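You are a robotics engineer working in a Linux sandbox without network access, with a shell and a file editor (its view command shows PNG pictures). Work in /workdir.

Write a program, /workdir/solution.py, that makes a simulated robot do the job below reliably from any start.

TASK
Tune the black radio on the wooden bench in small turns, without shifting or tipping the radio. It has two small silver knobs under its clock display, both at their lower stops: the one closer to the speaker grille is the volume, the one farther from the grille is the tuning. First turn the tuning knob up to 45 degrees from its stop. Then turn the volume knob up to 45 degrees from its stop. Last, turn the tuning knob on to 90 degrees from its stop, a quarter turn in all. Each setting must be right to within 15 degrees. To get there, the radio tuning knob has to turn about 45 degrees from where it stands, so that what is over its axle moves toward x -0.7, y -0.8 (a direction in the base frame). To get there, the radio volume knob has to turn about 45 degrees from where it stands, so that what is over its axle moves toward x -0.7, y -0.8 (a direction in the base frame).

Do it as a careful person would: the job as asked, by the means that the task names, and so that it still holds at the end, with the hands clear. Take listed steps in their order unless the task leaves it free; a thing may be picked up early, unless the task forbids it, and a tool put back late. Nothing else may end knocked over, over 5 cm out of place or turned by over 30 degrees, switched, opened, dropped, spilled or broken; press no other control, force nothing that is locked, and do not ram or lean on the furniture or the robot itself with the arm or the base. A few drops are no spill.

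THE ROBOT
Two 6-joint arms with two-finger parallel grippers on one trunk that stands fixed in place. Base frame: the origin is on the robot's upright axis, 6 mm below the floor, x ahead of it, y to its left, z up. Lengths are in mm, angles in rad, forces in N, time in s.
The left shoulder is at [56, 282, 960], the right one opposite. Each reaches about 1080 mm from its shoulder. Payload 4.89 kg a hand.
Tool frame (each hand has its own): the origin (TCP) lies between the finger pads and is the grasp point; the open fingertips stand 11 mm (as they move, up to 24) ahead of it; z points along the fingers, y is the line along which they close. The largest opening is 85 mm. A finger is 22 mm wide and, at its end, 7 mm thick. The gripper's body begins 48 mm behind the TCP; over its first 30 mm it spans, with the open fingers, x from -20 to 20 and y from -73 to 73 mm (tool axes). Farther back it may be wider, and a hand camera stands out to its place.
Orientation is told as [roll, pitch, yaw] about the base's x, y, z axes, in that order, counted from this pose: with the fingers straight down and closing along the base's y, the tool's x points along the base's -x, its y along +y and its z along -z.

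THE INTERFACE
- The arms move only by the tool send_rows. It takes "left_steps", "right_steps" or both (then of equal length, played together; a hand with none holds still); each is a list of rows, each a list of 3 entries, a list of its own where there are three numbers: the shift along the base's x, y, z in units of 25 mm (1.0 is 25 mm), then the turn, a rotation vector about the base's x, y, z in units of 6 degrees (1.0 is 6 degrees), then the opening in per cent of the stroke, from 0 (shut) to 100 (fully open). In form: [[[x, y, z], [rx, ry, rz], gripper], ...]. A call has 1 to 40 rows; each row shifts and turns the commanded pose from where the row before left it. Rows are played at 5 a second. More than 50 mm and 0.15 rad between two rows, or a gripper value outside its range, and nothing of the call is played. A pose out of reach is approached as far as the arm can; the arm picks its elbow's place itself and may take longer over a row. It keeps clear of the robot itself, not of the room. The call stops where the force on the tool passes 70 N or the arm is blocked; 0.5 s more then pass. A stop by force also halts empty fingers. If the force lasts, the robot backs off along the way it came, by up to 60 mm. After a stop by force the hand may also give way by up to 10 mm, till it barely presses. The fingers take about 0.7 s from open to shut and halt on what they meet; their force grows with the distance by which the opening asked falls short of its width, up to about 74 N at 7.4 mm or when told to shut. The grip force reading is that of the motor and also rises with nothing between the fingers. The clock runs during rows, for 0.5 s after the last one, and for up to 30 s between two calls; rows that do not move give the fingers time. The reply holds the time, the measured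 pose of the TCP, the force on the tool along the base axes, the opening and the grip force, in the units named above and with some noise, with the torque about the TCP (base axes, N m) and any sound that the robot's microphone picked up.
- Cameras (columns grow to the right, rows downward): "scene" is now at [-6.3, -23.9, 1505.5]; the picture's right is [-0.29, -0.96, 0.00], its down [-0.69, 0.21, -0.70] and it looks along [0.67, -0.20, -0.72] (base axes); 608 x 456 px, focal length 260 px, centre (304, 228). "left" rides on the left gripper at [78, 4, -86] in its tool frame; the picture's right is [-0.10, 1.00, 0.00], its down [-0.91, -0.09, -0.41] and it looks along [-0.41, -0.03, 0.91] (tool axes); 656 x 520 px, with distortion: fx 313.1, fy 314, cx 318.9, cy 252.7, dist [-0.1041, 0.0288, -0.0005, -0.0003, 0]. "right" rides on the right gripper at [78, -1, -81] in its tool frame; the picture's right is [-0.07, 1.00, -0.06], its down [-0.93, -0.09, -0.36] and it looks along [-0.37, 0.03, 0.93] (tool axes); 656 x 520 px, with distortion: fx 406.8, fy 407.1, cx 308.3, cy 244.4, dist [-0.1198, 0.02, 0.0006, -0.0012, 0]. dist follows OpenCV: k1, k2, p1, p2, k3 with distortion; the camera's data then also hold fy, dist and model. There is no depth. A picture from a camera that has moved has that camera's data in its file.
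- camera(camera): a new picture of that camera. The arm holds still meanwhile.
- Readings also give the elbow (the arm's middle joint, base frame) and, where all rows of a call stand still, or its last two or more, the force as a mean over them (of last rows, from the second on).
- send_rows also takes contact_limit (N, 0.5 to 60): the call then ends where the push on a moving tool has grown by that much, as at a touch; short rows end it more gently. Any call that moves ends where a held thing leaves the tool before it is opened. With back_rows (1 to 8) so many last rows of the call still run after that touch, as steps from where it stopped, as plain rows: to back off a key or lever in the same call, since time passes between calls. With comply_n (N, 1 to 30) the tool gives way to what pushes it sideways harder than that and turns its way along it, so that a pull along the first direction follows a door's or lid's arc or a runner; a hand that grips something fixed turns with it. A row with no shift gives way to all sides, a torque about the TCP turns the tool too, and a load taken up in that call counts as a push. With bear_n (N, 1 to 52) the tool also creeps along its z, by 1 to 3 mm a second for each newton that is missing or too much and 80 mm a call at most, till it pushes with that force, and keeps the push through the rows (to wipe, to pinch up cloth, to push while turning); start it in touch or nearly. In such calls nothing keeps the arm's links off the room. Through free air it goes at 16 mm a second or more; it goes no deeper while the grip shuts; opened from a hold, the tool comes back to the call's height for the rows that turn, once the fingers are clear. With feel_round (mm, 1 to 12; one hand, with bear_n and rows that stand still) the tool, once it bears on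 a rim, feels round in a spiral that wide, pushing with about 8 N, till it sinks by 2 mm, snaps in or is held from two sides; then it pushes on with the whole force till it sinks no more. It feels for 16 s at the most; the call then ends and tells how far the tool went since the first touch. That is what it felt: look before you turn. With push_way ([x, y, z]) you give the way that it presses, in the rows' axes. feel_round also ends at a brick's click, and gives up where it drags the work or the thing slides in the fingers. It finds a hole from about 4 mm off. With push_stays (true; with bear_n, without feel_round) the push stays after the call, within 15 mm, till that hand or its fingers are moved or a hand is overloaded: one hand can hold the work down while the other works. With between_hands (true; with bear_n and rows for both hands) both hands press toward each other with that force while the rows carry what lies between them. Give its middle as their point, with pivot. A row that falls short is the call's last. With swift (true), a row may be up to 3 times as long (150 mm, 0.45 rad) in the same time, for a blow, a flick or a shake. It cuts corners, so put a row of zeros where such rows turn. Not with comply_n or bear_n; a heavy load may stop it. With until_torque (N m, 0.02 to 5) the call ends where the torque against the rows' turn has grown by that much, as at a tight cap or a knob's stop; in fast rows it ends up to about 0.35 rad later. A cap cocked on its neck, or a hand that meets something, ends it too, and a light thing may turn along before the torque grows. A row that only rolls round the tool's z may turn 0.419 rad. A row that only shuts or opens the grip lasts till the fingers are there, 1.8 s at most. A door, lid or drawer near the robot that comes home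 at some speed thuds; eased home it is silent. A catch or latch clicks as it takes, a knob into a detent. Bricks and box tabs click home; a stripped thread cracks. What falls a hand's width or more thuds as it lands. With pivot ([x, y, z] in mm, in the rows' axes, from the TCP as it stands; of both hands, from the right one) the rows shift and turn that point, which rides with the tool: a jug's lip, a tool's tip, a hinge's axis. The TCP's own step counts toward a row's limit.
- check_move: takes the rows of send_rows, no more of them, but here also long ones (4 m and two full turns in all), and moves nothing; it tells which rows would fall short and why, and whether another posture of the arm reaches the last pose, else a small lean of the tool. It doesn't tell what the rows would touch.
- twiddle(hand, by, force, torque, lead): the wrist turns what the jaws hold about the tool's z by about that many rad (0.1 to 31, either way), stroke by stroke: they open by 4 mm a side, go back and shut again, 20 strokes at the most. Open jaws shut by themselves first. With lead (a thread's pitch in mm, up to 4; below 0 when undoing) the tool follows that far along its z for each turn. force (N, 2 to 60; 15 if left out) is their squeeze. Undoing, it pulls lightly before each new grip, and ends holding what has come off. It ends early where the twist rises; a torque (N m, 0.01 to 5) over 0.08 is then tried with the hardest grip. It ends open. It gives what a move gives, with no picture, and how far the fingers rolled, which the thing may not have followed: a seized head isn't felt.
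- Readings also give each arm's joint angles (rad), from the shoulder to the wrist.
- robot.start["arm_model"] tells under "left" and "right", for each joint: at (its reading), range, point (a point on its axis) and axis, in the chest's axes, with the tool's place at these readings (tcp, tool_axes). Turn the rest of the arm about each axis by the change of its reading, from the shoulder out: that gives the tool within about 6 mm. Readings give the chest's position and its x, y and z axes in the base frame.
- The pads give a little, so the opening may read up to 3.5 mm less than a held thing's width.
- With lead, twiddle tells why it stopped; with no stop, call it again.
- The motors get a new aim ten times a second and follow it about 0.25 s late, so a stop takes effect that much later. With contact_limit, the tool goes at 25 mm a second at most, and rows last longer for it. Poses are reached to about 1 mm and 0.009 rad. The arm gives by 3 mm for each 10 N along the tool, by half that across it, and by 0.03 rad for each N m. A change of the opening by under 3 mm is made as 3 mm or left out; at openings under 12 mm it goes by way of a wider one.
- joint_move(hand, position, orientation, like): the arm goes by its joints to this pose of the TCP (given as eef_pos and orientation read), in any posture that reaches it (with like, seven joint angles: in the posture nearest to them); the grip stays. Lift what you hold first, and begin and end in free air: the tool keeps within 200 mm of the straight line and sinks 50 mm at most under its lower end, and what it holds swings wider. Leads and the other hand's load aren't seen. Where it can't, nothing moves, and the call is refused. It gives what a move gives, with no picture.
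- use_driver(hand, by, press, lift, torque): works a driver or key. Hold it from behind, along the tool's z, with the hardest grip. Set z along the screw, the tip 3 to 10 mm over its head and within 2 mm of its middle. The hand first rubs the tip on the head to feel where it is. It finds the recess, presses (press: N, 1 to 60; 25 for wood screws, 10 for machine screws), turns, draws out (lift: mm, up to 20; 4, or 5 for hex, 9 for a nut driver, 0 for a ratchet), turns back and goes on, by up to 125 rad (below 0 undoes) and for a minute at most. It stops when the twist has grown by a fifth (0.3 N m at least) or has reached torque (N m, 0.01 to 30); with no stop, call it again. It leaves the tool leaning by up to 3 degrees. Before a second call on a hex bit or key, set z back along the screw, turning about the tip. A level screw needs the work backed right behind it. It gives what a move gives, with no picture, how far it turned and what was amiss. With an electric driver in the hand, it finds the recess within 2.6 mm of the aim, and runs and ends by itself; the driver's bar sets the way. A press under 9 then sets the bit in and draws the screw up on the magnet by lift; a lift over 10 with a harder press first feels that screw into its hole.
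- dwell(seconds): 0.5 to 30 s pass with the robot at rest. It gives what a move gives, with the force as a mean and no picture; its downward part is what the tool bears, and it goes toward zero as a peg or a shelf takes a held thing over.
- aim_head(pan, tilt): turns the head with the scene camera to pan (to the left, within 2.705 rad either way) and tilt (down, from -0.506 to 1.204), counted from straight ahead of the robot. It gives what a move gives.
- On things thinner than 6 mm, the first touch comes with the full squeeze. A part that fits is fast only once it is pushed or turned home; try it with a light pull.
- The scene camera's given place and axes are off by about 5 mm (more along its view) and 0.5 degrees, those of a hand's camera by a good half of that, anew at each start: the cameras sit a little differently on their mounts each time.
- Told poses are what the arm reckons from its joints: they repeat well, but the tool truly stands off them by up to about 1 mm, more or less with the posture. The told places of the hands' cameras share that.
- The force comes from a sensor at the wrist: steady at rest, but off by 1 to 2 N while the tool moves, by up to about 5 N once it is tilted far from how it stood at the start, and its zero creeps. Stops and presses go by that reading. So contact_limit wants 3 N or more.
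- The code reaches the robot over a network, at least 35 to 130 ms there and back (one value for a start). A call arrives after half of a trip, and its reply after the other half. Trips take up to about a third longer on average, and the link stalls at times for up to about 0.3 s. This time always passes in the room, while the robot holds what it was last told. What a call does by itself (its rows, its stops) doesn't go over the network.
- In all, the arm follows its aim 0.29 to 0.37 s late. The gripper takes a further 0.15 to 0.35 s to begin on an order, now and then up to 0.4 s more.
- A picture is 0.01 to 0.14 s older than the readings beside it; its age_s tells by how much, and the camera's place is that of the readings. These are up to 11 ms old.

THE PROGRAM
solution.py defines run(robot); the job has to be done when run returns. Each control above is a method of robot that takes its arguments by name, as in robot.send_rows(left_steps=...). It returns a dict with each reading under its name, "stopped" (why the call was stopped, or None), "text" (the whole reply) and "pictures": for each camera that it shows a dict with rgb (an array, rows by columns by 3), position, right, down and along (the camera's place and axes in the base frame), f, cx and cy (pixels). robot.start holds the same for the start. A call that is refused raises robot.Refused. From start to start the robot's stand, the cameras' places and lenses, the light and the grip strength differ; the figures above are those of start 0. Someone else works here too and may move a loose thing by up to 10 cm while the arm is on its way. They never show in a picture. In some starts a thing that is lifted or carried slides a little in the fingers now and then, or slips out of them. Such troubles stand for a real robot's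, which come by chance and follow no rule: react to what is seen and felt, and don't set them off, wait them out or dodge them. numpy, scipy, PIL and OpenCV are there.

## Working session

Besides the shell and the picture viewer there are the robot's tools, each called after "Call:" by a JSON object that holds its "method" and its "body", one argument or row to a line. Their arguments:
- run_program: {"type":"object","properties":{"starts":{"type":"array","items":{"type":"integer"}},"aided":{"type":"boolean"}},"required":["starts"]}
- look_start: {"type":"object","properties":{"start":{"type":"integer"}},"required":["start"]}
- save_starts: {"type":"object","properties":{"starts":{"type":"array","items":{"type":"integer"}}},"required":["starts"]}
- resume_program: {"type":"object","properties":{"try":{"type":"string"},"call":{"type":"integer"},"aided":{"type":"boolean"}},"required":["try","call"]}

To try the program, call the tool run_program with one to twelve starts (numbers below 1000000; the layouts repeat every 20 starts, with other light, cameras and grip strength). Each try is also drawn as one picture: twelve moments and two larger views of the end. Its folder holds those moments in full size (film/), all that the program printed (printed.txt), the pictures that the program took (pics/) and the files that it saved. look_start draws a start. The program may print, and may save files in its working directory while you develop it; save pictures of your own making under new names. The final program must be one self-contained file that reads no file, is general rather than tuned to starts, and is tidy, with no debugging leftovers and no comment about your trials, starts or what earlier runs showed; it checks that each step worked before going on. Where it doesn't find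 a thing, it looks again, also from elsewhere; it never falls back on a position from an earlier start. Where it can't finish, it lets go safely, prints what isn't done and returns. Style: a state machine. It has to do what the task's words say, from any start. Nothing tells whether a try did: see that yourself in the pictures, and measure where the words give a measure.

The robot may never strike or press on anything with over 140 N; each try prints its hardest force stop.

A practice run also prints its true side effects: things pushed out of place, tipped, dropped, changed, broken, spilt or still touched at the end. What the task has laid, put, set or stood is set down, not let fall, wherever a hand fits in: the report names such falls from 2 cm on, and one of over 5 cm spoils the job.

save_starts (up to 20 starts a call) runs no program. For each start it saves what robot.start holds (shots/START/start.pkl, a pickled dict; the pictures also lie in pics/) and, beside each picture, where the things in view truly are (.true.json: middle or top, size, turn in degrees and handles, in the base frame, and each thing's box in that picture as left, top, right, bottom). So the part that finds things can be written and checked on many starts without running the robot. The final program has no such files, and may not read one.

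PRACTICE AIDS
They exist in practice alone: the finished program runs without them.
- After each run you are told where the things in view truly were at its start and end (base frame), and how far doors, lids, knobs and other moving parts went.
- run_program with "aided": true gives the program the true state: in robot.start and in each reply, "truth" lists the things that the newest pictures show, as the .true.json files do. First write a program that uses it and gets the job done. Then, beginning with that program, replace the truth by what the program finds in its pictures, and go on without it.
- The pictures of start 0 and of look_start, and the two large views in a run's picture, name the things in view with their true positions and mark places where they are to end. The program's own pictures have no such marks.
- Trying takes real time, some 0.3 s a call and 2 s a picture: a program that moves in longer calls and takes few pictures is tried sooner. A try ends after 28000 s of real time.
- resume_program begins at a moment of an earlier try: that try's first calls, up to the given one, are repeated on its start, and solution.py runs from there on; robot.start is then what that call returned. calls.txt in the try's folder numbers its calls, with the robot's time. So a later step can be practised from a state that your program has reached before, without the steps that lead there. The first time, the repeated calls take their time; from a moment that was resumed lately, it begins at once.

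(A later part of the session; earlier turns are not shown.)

```bash
cd /workdir && cat part1.py part2.py > solution.py && wc solution.py && cat part1.py
```

```text
  631  3405 29540 solution.py
"""Set the radio's tuning and volume knobs with the left hand.

The head camera finds the radio. The hand camera then measures it from several
sides, which also tells how that camera truly sits on its bracket. Each knob is
taken from the front and turned in small steps by a roll of the wrist, and its
white pointer is read before the next setting is begun.

Lengths are in mm and angles in rad, but knob settings are in degrees.
"""
import warnings
from dataclasses import dataclass

import cv2
import numpy as np
from scipy.ndimage import gaussian_filter1d, map_coordinates
from scipy.optimize import least_squares, minimize
from scipy.spatial.transform import Rotation

# The job: each knob's angle from its lower stop, clockwise as seen from the front.
SETTINGS = (("tuning", 45.0), ("volume", 45.0), ("tuning", 90.0))

# The radio's front, in axes (right, up, out) from midway between the knobs' faces.
KNOBS = {"volume": np.array([-23.5, 0.0, 0.0]), "tuning": np.array([23.5, 0.0, 0.0])}
KNOB_RADIUS = 12.6                      # of the bright face
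KNOB_WIDTH = 27.5
KNOB_HEIGHT = 15.0
POINTER_HEIGHT = 1.8
CASE = (-194.0, 42.0, -38.0, 90.0)      # left, right, bottom, top
GRILLE = (-187.8, -56.0, -27.9, 81.4)
DIGITS = (-24.0, 24.0, 51.0, 66.0)
OUT = np.array([0.0, 0.0, 1.0])

# Seeing.
SEARCH_CELL = 4.0           # mm per cell of the coarse search
MIN_LIKENESS = 0.56         # correlation that counts as the radio's front
MIN_SUPPORT = 0.6           # share of the outline in view that must lie on edges
MIN_POINTER_CONTRAST = 8.0  # grey levels
MAX_POINTER_SPREAD = 8.0    # degrees by which two views of a pointer may differ
UNMOVED = 1.5               # the radio counts as unmoved while its knobs are seen this near their places

# What a fit may change, and by about how much: the radio's x, y, z, heading and size, then the camera's mount.
PLACING = np.array([10.0, 10.0, 10.0, 0.05])
SLIDING = np.array([10.0, 10.0, 0.01, 0.05])
CALIBRATING = np.array([10.0, 10.0, 10.0, 0.05, 0.05, 6.0, 6.0, 6.0, 0.01, 0.01, 0.01])

# Where to look for the radio, in the base frame.
WORKSPACE = (np.array([800.0, 0.0, 950.0]), 650.0)                      # middle, reach
HEAD_AIMS = ((0.0, 0.55), (0.5, 0.6), (-0.5, 0.6))                      # pan, tilt
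LOOKOUTS = (((560.0, 300.0, 1200.0), -0.7), ((540.0, 100.0, 1230.0), -0.3))  # the hand's place, heading

# Where to look at it from, in its own axes.
SURVEY_SPOTS = ((-40, 110, 300), (-140, 130, 320), (20, 160, 350))
INSPECTION_SPOTS = ((0, 0, 80), (-15, 10, 95), (15, 30, 85), (-50, 5, 110))
CALIBRATION_TARGET = (-50, 25, 0)
CALIBRATION_DISTANCE = 130.0
CALIBRATION_ANGLES = ((0.0, 0.5, 0.0), (-0.35, 0.1, 0.7), (0.35, 0.1, -0.7), (0.0, 0.0, 0.0))  # yaw, dip, roll

# Moving.
FINGERS_DOWN = np.diag([-1.0, 1.0, -1.0])
FACING_FRONT = np.array([[0.0, 1.0, 0.0], [1.0, 0.0, 0.0], [0.0, 0.0, -1.0]])  # in the radio's axes, camera on top
WRIST_UP = [0.0, 0.4, 0.0, 1.8, 0.5, -0.8, 0.0]  # posture that keeps the wrist above a level hand
FULL_OPENING = 85.0
FINGER_REACH = 23.7         # from the TCP to the tips, at a knob's width
GRIP_DEPTH = 10.5           # how far the tips reach over a knob
FINGER_PLAY = 10.0          # opening beyond a knob's width, on the way in and out
SQUEEZE = 3.0               # opening short of a knob's width, to hold it
FIRM_SQUEEZE = 6.0          # the same, once a grip has proved too light
MIN_GRIP_FORCE = 5.0        # N
LINE_UP_DISTANCE = 45.0     # from the TCP to a knob's face, before going in
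CLEAR_DISTANCE = 220.0      # from the TCP to the radio's front, for a hand that is clear
MAX_GRIP_MISS = 1.3         # how far from its place the hand may stand when it shuts
TOUCH_FORCE = 5.0           # N that end a move near the radio
LIGHT_TOUCH_FORCE = 3.0     # N that end the move onto a knob
MAX_STRAIN = 8.0            # N on a held knob that end a turn
MAX_TORQUE = 0.3            # N m that end a turn
SMALL_TURN = 16.0           # degrees in one step, at most
MAX_STROKE = 50.0           # degrees in one grip: the gripper then stays clear of the bench
SET_TOLERANCE = 8.0         # degrees within which a setting is accepted
HOLD_TOLERANCE = 11.0       # degrees within which it must stay afterwards
MAX_SETBACKS = 12


# ---------------------------------------------------------------- seeing

@dataclass(frozen=True)
class Radio:
    """Where the radio stands; heading is the compass angle of the way into its front."""
    origin: np.ndarray
    heading: float
    scale: float = 1.0

    @property
    def axes(self):
        c, s = np.cos(self.heading), np.sin(self.heading)
        return np.array([[s, 0.0, -c], [-c, 0.0, -s], [0.0, 1.0, 0.0]])

    def to_base(self, points):
        return self.origin + self.scale * np.asarray(points) @ self.axes.T

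    def changed(self, shift, turn, growth=0.0):
        return Radio(self.origin + shift, self.heading + turn, self.scale + growth)


class View:
    """An undistorted grey picture and its camera.

    A mount is the camera's error: a shift and a rotation vector in its own axes.
    """

    def __init__(self, picture):
        self.position = np.asarray(picture["position"], float)
        self.axes = np.column_stack([picture[name] for name in ("right", "down", "along")])
        self.lens = np.array([[picture["f"], 0.0, picture["cx"]],
                              [0.0, picture.get("fy", picture["f"]), picture["cy"]],
                              [0.0, 0.0, 1.0]])
        grey = np.asarray(picture["rgb"], np.float32).mean(axis=2)
        if "dist" in picture:
            grey = cv2.undistort(grey, self.lens, np.asarray(picture["dist"], float))
        self.grey = cv2.GaussianBlur(grey, (0, 0), 0.6)
        self.usable = np.zeros(grey.shape, np.uint8)
        self.usable[4:-4, 4:-4] = 1

    def project(self, points, mount=None):
        local = (points - self.position) @ self.axes
        if mount is not None:
            local = (local - mount[:3]) @ Rotation.from_rotvec(mount[3:]).as_matrix()
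        return (local @ self.lens.T)[..., :2] / np.maximum(local[..., 2:], 1e-3)

    def hide(self, corners):
        """Leave out what lies behind the convex body with these corners."""
        cv2.fillConvexPoly(self.usable, cv2.convexHull(self.project(corners).astype(np.int32)), 0)

    def shows(self, pixels):
        return map_coordinates(self.usable, [pixels[..., 1], pixels[..., 0]], order=0) > 0

    def sample(self, pixels, order=1):
        return map_coordinates(self.grey, [pixels[..., 1], pixels[..., 0]], order=order, mode="nearest")


def front_pattern():
    """A grid of points on the radio's front, and their brightness from 0 to 1."""
    u, v = np.meshgrid(np.arange(CASE[0], CASE[1] + 1, SEARCH_CELL),
                       np.arange(CASE[3], CASE[2] - 1, -SEARCH_CELL))
    inside = [KNOB_RADIUS - np.hypot(u - centre[0], v - centre[1]) for centre in KNOBS.values()]
    near_knob = np.max(inside, axis=0) > -KNOB_RADIUS / 2
    inside += [np.min([u - left, right - u, v - bottom, top - v], axis=0)
               for left, right, bottom, top in (GRILLE, DIGITS)]
    brightness = np.clip(0.5 + np.max(inside, axis=0) / SEARCH_CELL, 0, 1)
    return np.dstack([u, v, np.where(near_knob, 0.0, -KNOB_HEIGHT)]), brightness.astype(np.float32)


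def front_outline(count=25):
    """Points on the grille's border and the knobs' lower rims, with normals toward the dark side."""
    left, right, bottom, top = GRILLE
    points, normals = [], []
    for part in np.linspace(0.05, 0.95, count):
        u, v = left + part * (right - left), bottom + part * (top - bottom)
        points += [(a, b, -KNOB_HEIGHT) for a, b in ((left, v), (right, v), (u, bottom), (u, top))]
        normals += [(-1, 0, 0), (1, 0, 0), (0, -1, 0), (0, 1, 0)]
    for centre in KNOBS.values():
        for angle in np.radians(np.linspace(195, 345, count)):
            normals.append(np.array([np.cos(angle), np.sin(angle), 0.0]))
            points.append(centre + KNOB_RADIUS * normals[-1])
    return np.array(points, float), np.array(normals, float)


PATTERN_POINTS, PATTERN = front_pattern()
OUTLINE, OUTLINE_NORMALS = front_outline()


def tone(grey):
    """Brightness on a scale on which glints weigh little."""
    return np.log(grey + 25.0)


def likeness(view, radio):
    """How well the picture correlates with the pattern: the mean over the whole, the display and the knobs."""
    pixels = view.project(radio.to_base(PATTERN_POINTS))
    shown = view.shows(pixels)
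    tones = tone(view.sample(pixels))
    beside_grille = PATTERN_POINTS[..., 0] > GRILLE[1] + SEARCH_CELL
    upper = PATTERN_POINTS[..., 1] > DIGITS[2] / 2
    scores = []
    for part in (np.ones_like(shown), beside_grille & upper, beside_grille & ~upper):
        seen, wanted = tones[part & shown], PATTERN[part & shown]
        if shown[part].mean() < 0.7:
            return 0.0
        scores.append(np.mean(seen * (wanted - wanted.mean())) / np.sqrt(wanted.var() * (seen.var() + 0.01)))
    return float(np.mean(scores))


def match_on_plane(view, middle, heading, reach):
    """The best match of the pattern on one upright plane, as (score, radio)."""
    right, up, _ = Radio(middle, heading).axes.T
    half = np.array([reach, 0.5 * reach + 100.0])
    corner = middle - half[0] * right + half[1] * up
    to_picture = view.lens @ view.axes.T @ np.column_stack(
        [SEARCH_CELL * right, -SEARCH_CELL * up, corner - view.position])
    flat = tone(cv2.warpPerspective(view.grey, to_picture, tuple(int(n) for n in 2 * half / SEARCH_CELL),
                                    flags=cv2.INTER_LINEAR | cv2.WARP_INVERSE_MAP, borderValue=100))
    flat[::2, ::2] += 0.1  # keeps the correlation defined on blank areas
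    _, score, _, (column, row) = cv2.minMaxLoc(cv2.matchTemplate(flat, PATTERN, cv2.TM_CCOEFF_NORMED))
    first = corner + SEARCH_CELL * (column * right - row * up)
    return score, Radio(Radio(first, heading).to_base(-PATTERN_POINTS[0, 0]), heading)


def sharpen_match(view, rough):
    """The pose of the greatest likeness near a rough one, as (likeness, radio)."""
    def pose(x):
        return rough.changed(2 * SEARCH_CELL * x[:3], 0.08 * x[3])

    fit = minimize(lambda x: -likeness(view, pose(x)), np.zeros(4), method="Nelder-Mead",
                   options={"initial_simplex": np.eye(5, 4, -1), "xatol": 0.03, "fatol": 1e-4})
    return -fit.fun, pose(fit.x)


def search_radio(view, centre, reach):
    """Look for the radio's front within reach of centre; give its rough pose, or None."""
    matches = []
    for heading in np.radians(np.arange(-90, 61, 10)):
        out = Radio(centre, heading).axes @ OUT
        centre_distance = (view.position - centre) @ out
        for distance in np.geomspace(120.0, 1500.0, 44):
            if abs(distance - centre_distance) < reach:
                matches.append(match_on_plane(view, centre + (centre_distance - distance) * out, heading, reach))
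    matches.sort(key=lambda match: -match[0])
    score, radio = max((sharpen_match(view, rough) for _, rough in matches[:8]),
                       key=lambda match: match[0], default=(0.0, None))
    return radio if score > MIN_LIKENESS else None


def find_edges(view, radio, mount, span):
    """The bright-to-dark edge within span of each outline point: (pixel, normal, in view, found)."""
    offsets = np.arange(-span, span + 0.05, 0.1)
    lines = view.project(radio.to_base(OUTLINE[:, None] + offsets[:, None] * OUTLINE_NORMALS[:, None]), mount)
    fall = -gaussian_filter1d(view.sample(lines, order=3), 2, axis=1, order=1, mode="nearest")
    steepest = fall.argmax(axis=1)
    pixels = lines[np.arange(len(lines)), steepest]
    along = (view.project(radio.to_base(OUTLINE + np.cross(OUTLINE_NORMALS, OUT)), mount)
             - view.project(radio.to_base(OUTLINE), mount))
    normals = along[:, ::-1] * [1, -1] / np.linalg.norm(along, axis=1, keepdims=True)
    shown = view.shows(lines).all(axis=1)
    found = shown & (steepest > 0) & (steepest < len(offsets) - 1) & (fall.max(axis=1) > 0.5)
    return pixels, normals, shown, found


def support(misses, shown):
    """The share of the outline in view that lies on edges; too little in view counts against it."""
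    return np.sum(np.abs(misses) < 1.5) / max(shown.sum(), len(OUTLINE) / 3)


def fit_radio(views, radio, mount, spans, leeway):
    """Fit the outline to the edges in the views, looking for them within ever smaller spans.

    Gives (radio, mount), or None where some view doesn't bear the fit out.
    """
    def state(x):
        change = np.pad(x * leeway, (0, len(CALIBRATING) - len(leeway)))
        return radio.changed(change[:3], change[3], change[4]), mount + change[5:]

    def misses(x, edges):
        new_radio, new_mount = state(x)
        outline = new_radio.to_base(OUTLINE)
        return [((view.project(outline, new_mount) - pixels) * normals).sum(axis=1)[found]
                for view, (pixels, normals, _, found) in zip(views, edges)]

    x = np.zeros(len(leeway))
    for span in spans:
        edges = [find_edges(view, *state(x), span) for view in views]
        x = least_squares(lambda y: np.concatenate(misses(y, edges) + [y]), x,
                          loss="cauchy", f_scale=span / 3).x
    if any(support(miss, shown) < MIN_SUPPORT for miss, (_, _, shown, _) in zip(misses(x, edges), edges)):
        return None
    return state(x)


def read_pointer(view, radio, mount, knob):
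    """The angle of a knob's white pointer in degrees clockwise from straight up, or None."""
    angles = np.arange(-90.0, 270.0)
    radial = np.column_stack([np.sin(np.radians(angles)), np.cos(np.radians(angles)), np.zeros(len(angles))])
    spokes = KNOBS[knob] + POINTER_HEIGHT * OUT + np.linspace(4.0, 9.5, 12)[:, None, None] * radial

    def brightness(aside):
        return view.sample(view.project(radio.to_base(spokes + aside * np.cross(radial, OUT)), mount))

    middle = np.mean([brightness(aside) for aside in (-0.7, 0.0, 0.7)], axis=0)
    ridge = (middle - np.maximum(brightness(-2.6), brightness(2.6))).mean(axis=0)
    ridge = gaussian_filter1d(ridge, 2, mode="wrap")
    angle = angles[ridge.argmax()]
    elsewhere = np.abs((angles - angle + 180) % 360 - 180) > 30
    if ridge.max() < max(MIN_POINTER_CONTRAST, 2 * ridge[elsewhere].max()):
        return None
    return angle
```

```bash
cd /workdir && cat part2.py
```

```text
# ---------------------------------------------------------------- moving

def facing(radio, spot, yaw=0.0, dip=0.0, roll=0.0):
    """The tool's pose (position, axes) at a spot in the radio's axes, pointing at its front."""
    lean = Rotation.from_euler("XYZ", [yaw, -dip, roll]).as_matrix()
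    return radio.to_base(spot), radio.axes @ FACING_FRONT @ lean


def drawn_back(pose, distance):
    position, axes = pose
    return position - distance * axes[:, 2], axes


def rows(shift, turn, opening, count):
    """Even rows that add up to this shift and turn, on the arm's grid of 0.1 mm."""
    steps = np.diff(np.linspace(np.zeros(3), shift, count + 1).round(1), axis=0)
    return [[(step / 25).tolist(), (np.degrees(turn) / count / 6).tolist(), float(100 * opening / FULL_OPENING)]
            for step in steps]


def way(start, end):
    """The shift and the rotation vector that lead from one pose to another."""
    return end[0] - start[0], Rotation.from_matrix(end[1] @ start[1].T).as_rotvec()


class Hand:
    """The left hand: its last reading, and the pose and opening that it was last sent to."""

    def __init__(self, robot):
        self.robot = robot
        self.reading = robot.start
        self.aim = self.pose
        self.opening = FULL_OPENING

    @property
    def pose(self):
        turn = Rotation.from_euler("xyz", self.reading["left_orientation"]).as_matrix()
        return np.array(self.reading["left_eef_pos"], float), turn @ FINGERS_DOWN

    @property
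    def force(self):
        return np.array(self.reading.get("left_mean force", self.reading["left_wrist_force"]), float)

    @property
    def width(self):
        return self.reading["left_gripper_width"]

    def look(self):
        """A view of the hand camera, without what the fingers hide."""
        view = View(self.robot.camera(camera="left")["pictures"]["left"])
        position, axes = self.pose
        profile = ((0.0, FINGER_REACH), (8.0, FINGER_REACH), (0.0, -40.0), (25.0, -40.0))  # from the pad, ahead
        for side in (-1, 1):
            finger = [(x, side * (self.width / 2 + y), z) for x in (-11.0, 11.0) for y, z in profile]
            view.hide(position + np.array(finger) @ axes.T)
        return view

    def is_at(self, pose):
        shift, turn = way(self.pose, pose)
        return np.linalg.norm(shift) < 4.0 and np.linalg.norm(turn) < 0.04

    def swing(self, pose):
        """Go to the pose by the joints, into the wrist-up posture; tell whether it was reached."""
        with warnings.catch_warnings():
            warnings.simplefilter("ignore")  # a level hand is at gimbal lock, where any solution serves
            angles = Rotation.from_matrix(pose[1] @ FINGERS_DOWN).as_euler("xyz")
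        try:
            self.reading = self.robot.joint_move(hand="left", position=pose[0].tolist(),
                                                 orientation=angles.tolist(), like=WRIST_UP)
        except self.robot.Refused:
            return False
        self.aim = self.pose
        return self.is_at(pose)

    def move(self, pose, speed=100.0, turn_speed=0.6, **limits):
        """Go straight to the pose and come to rest; tell whether it was reached without a stop."""
        shift, turn = way(self.aim, pose)
        seconds = max(np.linalg.norm(shift) / speed, np.linalg.norm(turn) / turn_speed)
        steps = rows(shift, turn, self.opening, int(np.clip(np.ceil(5 * seconds), 1, 38)))
        rest = rows(np.zeros(3), np.zeros(3), self.opening, 2)
        self.reading = self.robot.send_rows(left_steps=steps + rest, **limits)
        if self.reading["stopped"] or not self.is_at(pose):
            self.aim = self.pose
            return False
        # The arm scatters around its aim; taking over a part of each miss removes only a lasting offset.
        shift, turn = way(pose, self.pose)
        self.aim = pose[0] + 0.3 * shift, Rotation.from_rotvec(0.3 * turn).as_matrix() @ pose[1]
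        return True

    def set_opening(self, opening):
        self.opening = opening
        self.reading = self.robot.send_rows(left_steps=rows(np.zeros(3), np.zeros(3), opening, 4))


# ---------------------------------------------------------------- the job

class GiveUp(Exception):
    """The job can't be finished; the text tells why."""


class Job:
    """The state machine: each state is a method that gives the next state, or None at the end."""

    def __init__(self, robot):
        self.robot = robot
        self.hand = Hand(robot)
        self.search_views = self.views_of_room()
        self.survey_view = None
        self.radio = None
        self.mount = np.zeros(6)
        self.stops = None       # each pointer's direction at its lower stop
        self.angles = None      # each knob's angle from that stop, as last seen
        self.done = 0           # how many of the settings were seen to be made
        self.knob = None        # the knob that is turned next,
        self.stroke = 0.0       # and by how many degrees
        self.turned = False     # whether a turn toward the present setting was made
        self.squeeze = SQUEEZE
        self.at_knob = False    # whether the fingers may be around a knob
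        self.free_force = None  # what the wrist read just before the fingers shut
        self.setbacks = 0

    def run(self):
        state = self.find
        while state:
            try:
                state = state()
            except (GiveUp, self.robot.Refused) as reason:
                if state == self.finish:
                    print(f"Not done: moving the hand clear ({reason}).")
                    return
                left = ", ".join(f"{knob} knob to {angle:.0f} degrees" for knob, angle in SETTINGS[self.done:])
                print(f"Not done: {left} ({reason}).")
                state = self.finish

    def setback(self, reason, state):
        self.setbacks += 1
        if self.setbacks > MAX_SETBACKS:
            raise GiveUp(reason)
        print(f"Trying again: {reason}.")
        return state

    # States

    def find(self):
        """Find the radio roughly."""
        for view in self.search_views:
            self.radio = search_radio(view, *WORKSPACE)
            if self.radio:
                return self.survey
        raise GiveUp("the radio is nowhere to be seen")

    def survey(self):
        """Face the radio from well away and find it with the hand camera."""
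        for spot in SURVEY_SPOTS:
            if not self.hand.swing(facing(self.radio, spot)):
                continue
            self.hand.set_opening(FULL_OPENING)
            self.survey_view = self.hand.look()
            rough = search_radio(self.survey_view, self.radio.origin, 400.0)
            fit = rough and fit_radio([self.survey_view], rough, self.mount, (10, 6, 3, 2), PLACING)
            if fit:
                self.radio = fit[0]
                return self.calibrate
        return self.setback("the hand camera doesn't show the radio", self.find)

    def calibrate(self):
        """Look from several sides, for the radio's exact pose and the camera's mount."""
        views = [self.survey_view]
        for angles in CALIBRATION_ANGLES:
            viewpoint = drawn_back(facing(self.radio, CALIBRATION_TARGET, *angles), CALIBRATION_DISTANCE)
            if not self.hand.move(viewpoint):
                return self.setback("a viewpoint wasn't reached", self.back_off)
            views.append(self.hand.look())
            fit = fit_radio(views, self.radio, self.mount, (8, 5, 3, 2, 1.5), CALIBRATING)
            if not fit:
                return self.setback("the views of the radio don't agree", self.back_off)
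        self.radio, self.mount = fit
        return self.inspect

    def inspect(self):
        """Read both pointers, until two viewpoints agree on them."""
        readings = []
        for spot in INSPECTION_SPOTS:
            if not self.hand.move(facing(self.radio, spot), contact_limit=TOUCH_FORCE):
                return self.setback("the hand was stopped in front of the radio", self.back_off)
            view = self.hand.look()
            seen = self.track(view)
            if not seen:
                return self.setback("the radio isn't where it was", self.back_off)
            pointers = [read_pointer(view, seen, self.mount, knob) for knob in KNOBS]
            if None in pointers:
                continue
            for earlier in readings:
                if np.allclose(pointers, earlier, atol=MAX_POINTER_SPREAD):
                    mean = np.mean([pointers, earlier], axis=0)
                    if self.stops is None:
                        self.stops = mean
                    self.angles = dict(zip(KNOBS, mean - self.stops))
                    return self.choose
            readings.append(pointers)
        return self.setback("the pointers can't be read", self.back_off)

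    def choose(self):
        """Choose the next turn; a setting counts as made once it and the earlier ones are seen to hold."""
        present = SETTINGS[self.done][0]
        for knob, wanted in dict(SETTINGS[:self.done + 1]).items():
            missing = wanted - self.angles[knob]
            if abs(missing) > (SET_TOLERANCE if knob == present else HOLD_TOLERANCE):
                self.knob, self.stroke = knob, float(np.clip(missing, -MAX_STROKE, MAX_STROKE))
                if self.turned:
                    self.squeeze = FIRM_SQUEEZE
                    return self.setback(f"the {knob} knob is {abs(missing):.0f} degrees off", self.line_up)
                return self.line_up
        print(f"The {present} knob stands at {self.angles[present]:.0f} degrees.")
        self.done, self.turned = self.done + 1, False
        return self.choose if self.done < len(SETTINGS) else self.finish

    def line_up(self):
        """Bring the fingers onto the knob's axis, rolled back by half the stroke, and look once more."""
        self.hand.opening = self.knob_width + FINGER_PLAY
        if not self.hand.move(self.before_knob(LINE_UP_DISTANCE), contact_limit=TOUCH_FORCE):
            return self.setback("the hand was stopped in front of the knob", self.back_off)
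        aimed_at = self.radio
        if not self.track(self.hand.look()):
            return self.setback("the radio isn't where it was", self.back_off)
        if self.radio is not aimed_at:
            return self.setback("the knob is a little off its place", self.line_up)
        return self.reach

    def reach(self):
        """Go in over the knob, and see that it lies midway between the fingers."""
        self.at_knob = True
        distance = FINGER_REACH - GRIP_DEPTH
        if not self.hand.move(self.before_knob(distance), speed=15.0, contact_limit=LIGHT_TOUCH_FORCE):
            return self.setback("the fingers met something on the way in", self.back_off)
        if not self.track(self.hand.look()):
            return self.setback("the radio isn't where it was", self.back_off)
        if np.linalg.norm(self.hand.pose[0] - self.before_knob(distance)[0]) > MAX_GRIP_MISS:
            return self.setback("the fingers are off the knob's axis", self.release)
        return self.grip

    def grip(self):
        """Shut the fingers, and feel that they hold the knob."""
        self.free_force = self.hand.force
        self.hand.set_opening(self.knob_width - self.squeeze)
        if abs(self.hand.width - self.knob_width) > 3.0 or self.hand.reading["left_grasp_force"] < MIN_GRIP_FORCE:
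            self.squeeze = FIRM_SQUEEZE
            return self.setback("the fingers don't hold the knob", self.release)
        return self.turn

    def turn(self):
        """Roll the wrist through the stroke in small steps, as long as nothing resists."""
        self.turned = True
        count = int(np.ceil(abs(self.stroke) / SMALL_TURN))
        step = Rotation.from_euler("z", self.stroke / count, degrees=True).as_matrix()
        for _ in range(count):
            position, axes = self.hand.aim
            strained = np.linalg.norm(self.hand.force - self.free_force) > MAX_STRAIN
            if strained or not self.hand.move((position, axes @ step), turn_speed=0.3, until_torque=MAX_TORQUE):
                break
        return self.release

    def release(self):
        """Leave the knob, to see how it stands."""
        self.leave_knob()
        return self.inspect

    def back_off(self):
        """Get well away from the radio, to look for it anew."""
        self.withdraw()
        return self.survey

    def finish(self):
        """End with the hand clear."""
        self.withdraw()
        return None

    # Steps that the states share

    @property
    def knob_width(self):
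        return KNOB_WIDTH * self.radio.scale

    def before_knob(self, distance):
        return drawn_back(facing(self.radio, KNOBS[self.knob], roll=-np.radians(self.stroke) / 2), distance)

    def views_of_room(self):
        """Views to search, one by one: the first picture, the head's with the hands aside, then the hand's."""
        yield View(self.robot.start["pictures"]["scene"])
        for shift in np.array([[-60.0, 0.0, 150.0], [-40.0, 150.0, 0.0]]):
            self.robot.send_rows(right_steps=rows(shift * [1, -1, 1], np.zeros(3), FULL_OPENING, 8))
            self.hand.move((self.hand.aim[0] + shift, self.hand.aim[1]))
        for pan, tilt in HEAD_AIMS:
            self.robot.aim_head(pan=pan, tilt=tilt)
            yield View(self.robot.camera(camera="scene")["pictures"]["scene"])
        for place, heading in LOOKOUTS:
            if self.hand.swing(facing(Radio(np.array(place), heading), np.zeros(3), dip=0.1)):
                yield self.hand.look()

    def track(self, view):
        """The radio's pose in this view, or None if it isn't near its place.

        Grips keep aiming at the old pose until it is clearly wrong, so that their nudges don't add up.
        """
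        fit = fit_radio([view], self.radio, self.mount, (4, 2, 1.5), SLIDING)
        if not fit:
            return None
        seen, knobs = fit[0], list(KNOBS.values())
        if np.linalg.norm(seen.to_base(knobs) - self.radio.to_base(knobs), axis=1).max() > UNMOVED:
            self.radio = seen
        return seen

    def leave_knob(self):
        """Open the fingers and, once they are open, draw them straight off the knob."""
        for _ in range(3):
            self.hand.set_opening(self.knob_width + FINGER_PLAY)
            is_open = self.hand.width > self.knob_width + FINGER_PLAY / 2
            if is_open and self.hand.move(drawn_back(self.hand.aim, LINE_UP_DISTANCE), speed=40.0):
                self.at_knob = False
                return
        raise GiveUp("the fingers don't come off the knob")

    def withdraw(self):
        """Let go, and draw the hand out from the radio's front and a little up."""
        if self.at_knob:
            self.leave_knob()
        if self.radio:
            position, axes = self.hand.aim
            out = self.radio.axes @ OUT
            missing = CLEAR_DISTANCE - (position - self.radio.origin) @ out
            if missing > 0 and not self.hand.move((position + missing * (out + [0.0, 0.0, 0.3]), axes)):
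                raise GiveUp("the hand's way back is blocked")


def run(robot):
    Job(robot).run()
```

Call:
{"method": "run_program", "body": {
  "starts": [212,213,215,218,219,204,206,208,209,200,205,214],
  "aided": false
}}

```text
start 212: the program ran to its end; ended at 104 s after 58 calls; force stops 0; side effects: none; picture: runs/012_start212/film.png
truly, at the start (base frame, mm): radio tuning knob middle [837.0, -140.0, 940.0], turned to 0.0 degrees (shut 0.0, open 270.0); radio volume knob middle [871.0, -108.0, 940.0], turned to 0.0 degrees (shut 0.0, open 270.0); chain lube can middle [728.0, -291.0, 983.0], turned 60.0 degrees; radio middle [944.0, -109.0, 980.0], turned -136.0 degrees; paste brush middle [860.0, -509.0, 890.0], turned -175.0 degrees; brake pad middle [968.0, -342.0, 892.0], turned -98.0 degrees
truly, at the end (base frame, mm): radio tuning knob middle [836.0, -140.0, 940.0], turned to 89.5 degrees (shut 0.0, open 270.0); radio volume knob middle [870.0, -108.0, 940.0], turned to 45.0 degrees (shut 0.0, open 270.0); chain lube can middle [728.0, -291.0, 983.0], turned 60.0 degrees; radio middle [943.0, -109.0, 980.0], turned -136.0 degrees; paste brush middle [860.0, -509.0, 890.0], turned -175.0 degrees; brake pad middle [968.0, -342.0, 892.0], turned -98.0 degrees
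truly, parts that move: radio tuning knob turns from 0 (shut) to 270 (open) degrees: 0 at the start, 0 to 89.5 on the way, 89.5 at the end; radio volume knob turns from 0 (shut) to 270 (open) degrees: 0 at the start, 0 to 45 on the way, 45 at the end
The tuning knob stands at 47 degrees.
The volume knob stands at 47 degrees.
The tuning knob stands at 92 degrees.

start 213: the program ran to its end; ended at 100 s after 58 calls; force stops 0; side effects: none; picture: runs/012_start213/film.png
truly, at the start (base frame, mm): radio tuning knob middle [830.0, -55.0, 926.0], turned to 0.0 degrees (shut 0.0, open 270.0); radio volume knob middle [864.0, -22.0, 926.0], turned to 0.0 degrees (shut 0.0, open 270.0); coil spring middle [686.0, -235.0, 1020.0], turned -80.0 degrees; radio middle [937.0, -22.0, 966.0], turned -135.0 degrees
truly, at the end (base frame, mm): radio tuning knob middle [830.0, -55.0, 926.0], turned to 90.2 degrees (shut 0.0, open 270.0); radio volume knob middle [863.0, -22.0, 926.0], turned to 44.5 degrees (shut 0.0, open 270.0); coil spring middle [686.0, -235.0, 1020.0], turned -80.0 degrees; radio middle [936.0, -22.0, 966.0], turned -135.0 degrees; brake pad middle [957.0, -216.0, 878.0], turned -95.0 degrees
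truly, parts that move: radio tuning knob turns from 0 (shut) to 270 (open) degrees: 0 at the start, 0 to 90.2 on the way, 90.2 at the end; radio volume knob turns from 0 (shut) to 270 (open) degrees: 0 at the start, 0 to 44.5 on the way, 44.5 at the end
The tuning knob stands at 48 degrees.
The volume knob stands at 48 degrees.
The tuning knob stands at 91 degrees.

start 215: the program ran to its end; ended at 115 s after 68 calls; force stops 0; side effects: none; picture: runs/012_start215/film.png
truly, at the start (base frame, mm): radio tuning knob middle [795.0, -53.0, 927.0], turned to 0.0 degrees (shut 0.0, open 270.0); radio volume knob middle [828.0, -20.0, 927.0], turned to 0.0 degrees (shut 0.0, open 270.0); paste brush middle [732.0, -416.0, 877.0], turned -71.0 degrees; silicone can middle [908.0, -162.0, 974.0], turned 87.0 degrees; brake pad middle [968.0, -313.0, 879.0], turned -93.0 degrees; paste tin lid middle [920.0, -553.0, 916.0], turned -78.0 degrees; copper paste tin middle [920.0, -553.0, 891.0], turned -78.0 degrees; radio middle [901.0, -20.0, 967.0], turned -135.0 degrees; brake disc middle [689.0, -683.0, 892.0], turned -135.0 degrees; radiator cap middle [1041.0, -458.0, 885.0], turned -95.0 degrees; brake bench first drawer middle [584.0, -579.0, 750.0], slid to 0.0 (shut 0.0, open 568.0); cap tester pump lever middle [1039.0, -587.0, 1039.0], turned to -0.0 degrees (shut 0.0, open 30.0)
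truly, at the end (base frame, mm): radio tuning knob middle [794.0, -53.0, 927.0], turned to 90.2 degrees (shut 0.0, open 270.0); radio volume knob middle [827.0, -20.0, 927.0], turned to 45.2 degrees (shut 0.0, open 270.0); paste brush middle [732.0, -416.0, 877.0], turned -71.0 degrees; radio middle [900.0, -19.0, 967.0], turned -135.0 degrees; silicone can middle [908.0, -162.0, 974.0], turned 87.0 degrees; brake pad middle [968.0, -313.0, 879.0], turned -93.0 degrees; paste tin lid middle [920.0, -553.0, 916.0], turned -78.0 degrees; copper paste tin middle [920.0, -553.0, 891.0], turned -78.0 degrees; brake disc middle [689.0, -683.0, 892.0], turned -135.0 degrees; radiator cap middle [1041.0, -458.0, 885.0], turned -95.0 degrees; cap tester vent button middle [995.0, -558.0, 896.0], slid to -0.0 (shut 0.0, open 5.0); brake bench first drawer middle [584.0, -579.0, 750.0], slid to 0.0 (shut 0.0, open 568.0); cap tester pump lever middle [1039.0, -587.0, 1039.0], turned to -0.0 degrees (shut 0.0, open 30.0)
truly, parts that move: radio tuning knob turns from 0 (shut) to 270 (open) degrees: 0 at the start, 0 to 90.2 on the way, 90.2 at the end; radio volume knob turns from 0 (shut) to 270 (open) degrees: 0 at the start, 0 to 45.2 on the way, 45.2 at the end; brake bench first drawer slides from 0 (shut) to 568 (open) mm: 0 at the start, 0 to 0 on the way, 0 at the end; cap tester pump lever turns from 0 (shut) to 30 (open) degrees: -0 at the start, -0 to -0 on the way, -0 at the end; cap tester vent button slides from 0 (shut) to 5 (open) mm: -0 at the start, -0 to -0 on the way, -0 at the end
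The tuning knob stands at 50 degrees.
The volume knob stands at 48 degrees.
Trying again: the fingers are off the knob's axis.
The tuning knob stands at 94 degrees.

start 218: the program ran to its end; ended at 99 s after 58 calls; force stops 0; side effects: none; picture: runs/012_start218/film.png
truly, at the start (base frame, mm): radio tuning knob middle [823.0, -120.0, 934.0], turned to 0.0 degrees (shut 0.0, open 270.0); radio volume knob middle [856.0, -87.0, 934.0], turned to 0.0 degrees (shut 0.0, open 270.0); cutting oil tub middle [812.0, -329.0, 978.0], turned 142.0 degrees; paste brush middle [783.0, -485.0, 884.0], turned -158.0 degrees; radio middle [929.0, -88.0, 974.0], turned -136.0 degrees
truly, at the end (base frame, mm): radio tuning knob middle [823.0, -119.0, 934.0], turned to 90.0 degrees (shut 0.0, open 270.0); radio volume knob middle [856.0, -87.0, 934.0], turned to 43.7 degrees (shut 0.0, open 270.0); cutting oil tub middle [812.0, -329.0, 978.0], turned 142.0 degrees; radio middle [930.0, -88.0, 974.0], turned -136.0 degrees; paste brush middle [783.0, -485.0, 884.0], turned -158.0 degrees
truly, parts that move: radio tuning knob turns from 0 (shut) to 270 (open) degrees: 0 at the start, 0 to 90 on the way, 90 at the end; radio volume knob turns from 0 (shut) to 270 (open) degrees: 0 at the start, 0 to 43.7 on the way, 43.7 at the end
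The tuning knob stands at 48 degrees.
The volume knob stands at 46 degrees.
The tuning knob stands at 94 degrees.

start 219: the program ran to its end; ended at 105 s after 58 calls; force stops 0; side effects: none; picture: runs/012_start219/film.png
truly, at the start (base frame, mm): radio tuning knob middle [832.0, -44.0, 939.0], turned to 0.0 degrees (shut 0.0, open 270.0); radio volume knob middle [866.0, -11.0, 939.0], turned to 0.0 degrees (shut 0.0, open 270.0); oil filter box middle [753.0, -232.0, 939.0], turned -79.0 degrees; paste brush middle [791.0, -345.0, 890.0], turned -137.0 degrees
truly, at the end (base frame, mm): radio tuning knob middle [832.0, -44.0, 939.0], turned to 89.7 degrees (shut 0.0, open 270.0); radio volume knob middle [865.0, -11.0, 939.0], turned to 44.4 degrees (shut 0.0, open 270.0); radio middle [938.0, -11.0, 980.0], turned -135.0 degrees; oil filter box middle [753.0, -232.0, 939.0], turned -79.0 degrees; paste brush middle [791.0, -345.0, 890.0], turned -137.0 degrees
truly, parts that move: radio tuning knob turns from 0 (shut) to 270 (open) degrees: 0 at the start, 0 to 89.7 on the way, 89.7 at the end; radio volume knob turns from 0 (shut) to 270 (open) degrees: 0 at the start, 0 to 44.4 on the way, 44.4 at the end
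The tuning knob stands at 48 degrees.
The volume knob stands at 47 degrees.
The tuning knob stands at 90 degrees.

start 204: the program ran to its end; ended at 102 s after 58 calls; force stops 0; side effects: none; picture: runs/012_start204/film.png
truly, at the start (base frame, mm): radio tuning knob middle [841.0, -5.0, 930.0], turned to 0.0 degrees (shut 0.0, open 270.0); radio volume knob middle [874.0, 28.0, 930.0], turned to 0.0 degrees (shut 0.0, open 270.0); silicone can middle [777.0, -160.0, 965.0], turned -47.0 degrees; paste brush middle [837.0, -270.0, 880.0], turned -113.0 degrees; radio middle [948.0, 29.0, 970.0], turned -135.0 degrees
truly, at the end (base frame, mm): radio tuning knob middle [841.0, -5.0, 930.0], turned to 90.0 degrees (shut 0.0, open 270.0); radio volume knob middle [874.0, 28.0, 930.0], turned to 44.8 degrees (shut 0.0, open 270.0); radio middle [948.0, 29.0, 970.0], turned -135.0 degrees; silicone can middle [777.0, -160.0, 965.0], turned -47.0 degrees; paste brush middle [837.0, -270.0, 880.0], turned -113.0 degrees; chassis black can middle [1061.0, -16.0, 965.0], turned -172.0 degrees; paint tin middle [966.0, -131.0, 924.0], turned 173.0 degrees
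truly, parts that move: radio tuning knob turns from 0 (shut) to 270 (open) degrees: 0 at the start, 0 to 90 on the way, 90 at the end; radio volume knob turns from 0 (shut) to 270 (open) degrees: 0 at the start, 0 to 44.8 on the way, 44.8 at the end
The tuning knob stands at 48 degrees.
The volume knob stands at 48 degrees.
The tuning knob stands at 94 degrees.

start 206: the program ran to its end; ended at 100 s after 58 calls; force stops 0; side effects: none; picture: runs/012_start206/film.png
truly, at the start (base frame, mm): radio tuning knob middle [810.0, -81.0, 937.0], turned to 0.0 degrees (shut 0.0, open 270.0); radio volume knob middle [844.0, -48.0, 937.0], turned to 0.0 degrees (shut 0.0, open 270.0); rust ease can middle [759.0, -240.0, 975.0], turned -119.0 degrees; paste brush middle [802.0, -376.0, 888.0], turned -101.0 degrees; paint can middle [925.0, -203.0, 975.0], turned -120.0 degrees; brake pad middle [940.0, -295.0, 889.0], turned -149.0 degrees; paste tin lid middle [874.0, -563.0, 926.0], turned -86.0 degrees; copper paste tin middle [874.0, -563.0, 901.0], turned -86.0 degrees; radiator cap middle [972.0, -433.0, 896.0], turned -176.0 degrees; radio middle [917.0, -49.0, 977.0], turned -136.0 degrees; brake disc middle [675.0, -700.0, 902.0], turned -132.0 degrees; brake bench first drawer middle [569.0, -580.0, 760.0], slid to 33.8 (shut 0.0, open 568.0)
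truly, at the end (base frame, mm): radio tuning knob middle [809.0, -81.0, 937.0], turned to 89.7 degrees (shut 0.0, open 270.0); radio volume knob middle [842.0, -48.0, 937.0], turned to 44.9 degrees (shut 0.0, open 270.0); rust ease can middle [759.0, -240.0, 975.0], turned -119.0 degrees; paste brush middle [802.0, -376.0, 888.0], turned -101.0 degrees; radio middle [915.0, -48.0, 977.0], turned -136.0 degrees; paint can middle [925.0, -203.0, 975.0], turned -120.0 degrees; brake pad middle [940.0, -295.0, 889.0], turned -149.0 degrees; paste tin lid middle [874.0, -563.0, 926.0], turned -86.0 degrees; copper paste tin middle [874.0, -563.0, 901.0], turned -86.0 degrees; radiator cap middle [972.0, -433.0, 896.0], turned -176.0 degrees; brake disc middle [675.0, -700.0, 902.0], turned -132.0 degrees; brake bench first drawer middle [569.0, -580.0, 760.0], slid to 33.8 (shut 0.0, open 568.0); cap tester vent button middle [1004.0, -589.0, 906.0], slid to -0.0 (shut 0.0, open 5.0)
truly, parts that move: radio tuning knob turns from 0 (shut) to 270 (open) degrees: 0 at the start, 0 to 89.7 on the way, 89.7 at the end; radio volume knob turns from 0 (shut) to 270 (open) degrees: 0 at the start, 0 to 44.9 on the way, 44.9 at the end; brake bench first drawer slides from 0 (shut) to 568 (open) mm: 33.8 at the start, 33.8 to 33.8 on the way, 33.8 at the end; cap tester vent button slides from 0 (shut) to 5 (open) mm: -0 at the start, -0 to -0 on the way, -0 at the end
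The tuning knob stands at 48 degrees.
The volume knob stands at 47 degrees.
The tuning knob stands at 92 degrees.

start 208: the program ran to its end; ended at 101 s after 58 calls; force stops 0; side effects: none; picture: runs/012_start208/film.png
truly, at the start (base frame, mm): radio tuning knob middle [862.0, -39.0, 929.0], turned to 0.0 degrees (shut 0.0, open 270.0); radio volume knob middle [896.0, -7.0, 929.0], turned to 0.0 degrees (shut 0.0, open 270.0); contact can middle [817.0, -210.0, 963.0], turned 128.0 degrees; paste brush middle [829.0, -317.0, 880.0], turned -154.0 degrees
truly, at the end (base frame, mm): radio tuning knob middle [861.0, -39.0, 929.0], turned to 90.1 degrees (shut 0.0, open 270.0); radio volume knob middle [896.0, -7.0, 929.0], turned to 45.5 degrees (shut 0.0, open 270.0); radio middle [969.0, -9.0, 969.0], turned -137.0 degrees; contact can middle [817.0, -210.0, 963.0], turned 128.0 degrees; paste brush middle [829.0, -317.0, 880.0], turned -154.0 degrees; grease tin middle [1008.0, -148.0, 933.0], turned -22.0 degrees
truly, parts that move: radio tuning knob turns from 0 (shut) to 270 (open) degrees: 0 at the start, 0 to 90.1 on the way, 90.1 at the end; radio volume knob turns from 0 (shut) to 270 (open) degrees: 0 at the start, 0 to 45.5 on the way, 45.5 at the end
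The tuning knob stands at 47 degrees.
The volume knob stands at 48 degrees.
The tuning knob stands at 92 degrees.

start 209: the program ran to its end; ended at 98 s after 58 calls; force stops 0; side effects: none; picture: runs/012_start209/film.png
truly, at the start (base frame, mm): radio tuning knob middle [802.0, -73.0, 936.0], turned to 0.0 degrees (shut 0.0, open 270.0); radio volume knob middle [835.0, -40.0, 936.0], turned to 0.0 degrees (shut 0.0, open 270.0); radio middle [908.0, -38.0, 977.0], turned -134.0 degrees; paste brush middle [772.0, -457.0, 887.0], turned -91.0 degrees
truly, at the end (base frame, mm): radio tuning knob middle [802.0, -73.0, 936.0], turned to 89.6 degrees (shut 0.0, open 270.0); radio volume knob middle [835.0, -40.0, 936.0], turned to 45.5 degrees (shut 0.0, open 270.0); radio middle [908.0, -38.0, 977.0], turned -134.0 degrees; paste brush middle [772.0, -457.0, 887.0], turned -91.0 degrees
truly, parts that move: radio tuning knob turns from 0 (shut) to 270 (open) degrees: 0 at the start, 0 to 89.6 on the way, 89.6 at the end; radio volume knob turns from 0 (shut) to 270 (open) degrees: 0 at the start, 0 to 45.5 on the way, 45.5 at the end
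The tuning knob stands at 48 degrees.
The volume knob stands at 48 degrees.
The tuning knob stands at 94 degrees.

start 200: the program ran to its end; ended at 103 s after 58 calls; force stops 0; side effects: none; picture: runs/012_start200/film.png
truly, at the start (base frame, mm): radio tuning knob middle [853.0, -40.0, 942.0], turned to 0.0 degrees (shut 0.0, open 270.0); radio volume knob middle [884.0, -4.0, 942.0], turned to 0.0 degrees (shut 0.0, open 270.0); rust off can middle [823.0, -193.0, 983.0], turned 107.0 degrees; paste brush middle [803.0, -388.0, 892.0], turned -118.0 degrees
truly, at the end (base frame, mm): radio tuning knob middle [853.0, -40.0, 942.0], turned to 90.0 degrees (shut 0.0, open 270.0); radio volume knob middle [883.0, -5.0, 942.0], turned to 44.7 degrees (shut 0.0, open 270.0); radio middle [956.0, 1.0, 982.0], turned -131.0 degrees; rust off can middle [823.0, -193.0, 983.0], turned 107.0 degrees; contact can middle [994.0, -130.0, 983.0], turned 143.0 degrees; paste brush middle [803.0, -388.0, 892.0], turned -118.0 degrees
truly, parts that move: radio tuning knob turns from 0 (shut) to 270 (open) degrees: 0 at the start, 0 to 90 on the way, 90 at the end; radio volume knob turns from 0 (shut) to 270 (open) degrees: 0 at the start, 0 to 44.7 on the way, 44.7 at the end
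The tuning knob stands at 47 degrees.
The volume knob stands at 48 degrees.
The tuning knob stands at 92 degrees.

start 205: the program ran to its end; ended at 99 s after 58 calls; force stops 0; side effects: none; picture: runs/012_start205/film.png
truly, at the start (base frame, mm): radio tuning knob middle [892.0, -88.0, 928.0], turned to 0.0 degrees (shut 0.0, open 270.0); radio volume knob middle [926.0, -55.0, 928.0], turned to 0.0 degrees (shut 0.0, open 270.0); coil spring middle [720.0, -250.0, 1022.0], turned -61.0 degrees; combination spanner middle [435.0, -365.0, 733.0], turned -137.0 degrees; paste brush middle [817.0, -400.0, 879.0], turned -93.0 degrees; combination spanner middle [462.0, -393.0, 734.0], turned -138.0 degrees
truly, at the end (base frame, mm): radio tuning knob middle [892.0, -87.0, 928.0], turned to 89.9 degrees (shut 0.0, open 270.0); radio volume knob middle [926.0, -55.0, 928.0], turned to 44.8 degrees (shut 0.0, open 270.0); coil spring middle [720.0, -250.0, 1022.0], turned -61.0 degrees; radio middle [999.0, -56.0, 968.0], turned -136.0 degrees; hand paste tin middle [914.0, -284.0, 927.0], turned -129.0 degrees; combination spanner middle [435.0, -365.0, 733.0], turned -137.0 degrees; paste brush middle [817.0, -400.0, 879.0], turned -93.0 degrees; combination spanner middle [462.0, -393.0, 734.0], turned -138.0 degrees
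truly, parts that move: radio tuning knob turns from 0 (shut) to 270 (open) degrees: 0 at the start, 0 to 89.9 on the way, 89.9 at the end; radio volume knob turns from 0 (shut) to 270 (open) degrees: 0 at the start, 0 to 44.8 on the way, 44.8 at the end
The tuning knob stands at 48 degrees.
The volume knob stands at 47 degrees.
The tuning knob stands at 93 degrees.

start 214: the program ran to its end; ended at 105 s after 58 calls; force stops 0; side effects: none; picture: runs/012_start214/film.png
truly, at the start (base frame, mm): radio tuning knob middle [861.0, -59.0, 944.0], turned to 0.0 degrees (shut 0.0, open 270.0); radio volume knob middle [895.0, -27.0, 944.0], turned to 0.0 degrees (shut 0.0, open 270.0); bath fluid bottle middle [689.0, -220.0, 971.0], turned -59.0 degrees; paste brush middle [810.0, -359.0, 895.0], turned -95.0 degrees; primer can middle [937.0, -243.0, 989.0], turned 143.0 degrees
truly, at the end (base frame, mm): radio tuning knob middle [860.0, -59.0, 944.0], turned to 90.0 degrees (shut 0.0, open 270.0); radio volume knob middle [895.0, -28.0, 944.0], turned to 44.9 degrees (shut 0.0, open 270.0); bath fluid bottle middle [689.0, -220.0, 971.0], turned -59.0 degrees; radio middle [968.0, -30.0, 985.0], turned -137.0 degrees; paste brush middle [810.0, -359.0, 895.0], turned -95.0 degrees; paste tin middle [1056.0, -128.0, 949.0], turned 127.0 degrees; primer can middle [937.0, -243.0, 989.0], turned 143.0 degrees
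truly, parts that move: radio tuning knob turns from 0 (shut) to 270 (open) degrees: 0 at the start, 0 to 90 on the way, 90 at the end; radio volume knob turns from 0 (shut) to 270 (open) degrees: 0 at the start, 0 to 44.9 on the way, 44.9 at the end
The tuning knob stands at 48 degrees.
The volume knob stands at 46 degrees.
The tuning knob stands at 93 degrees.
```

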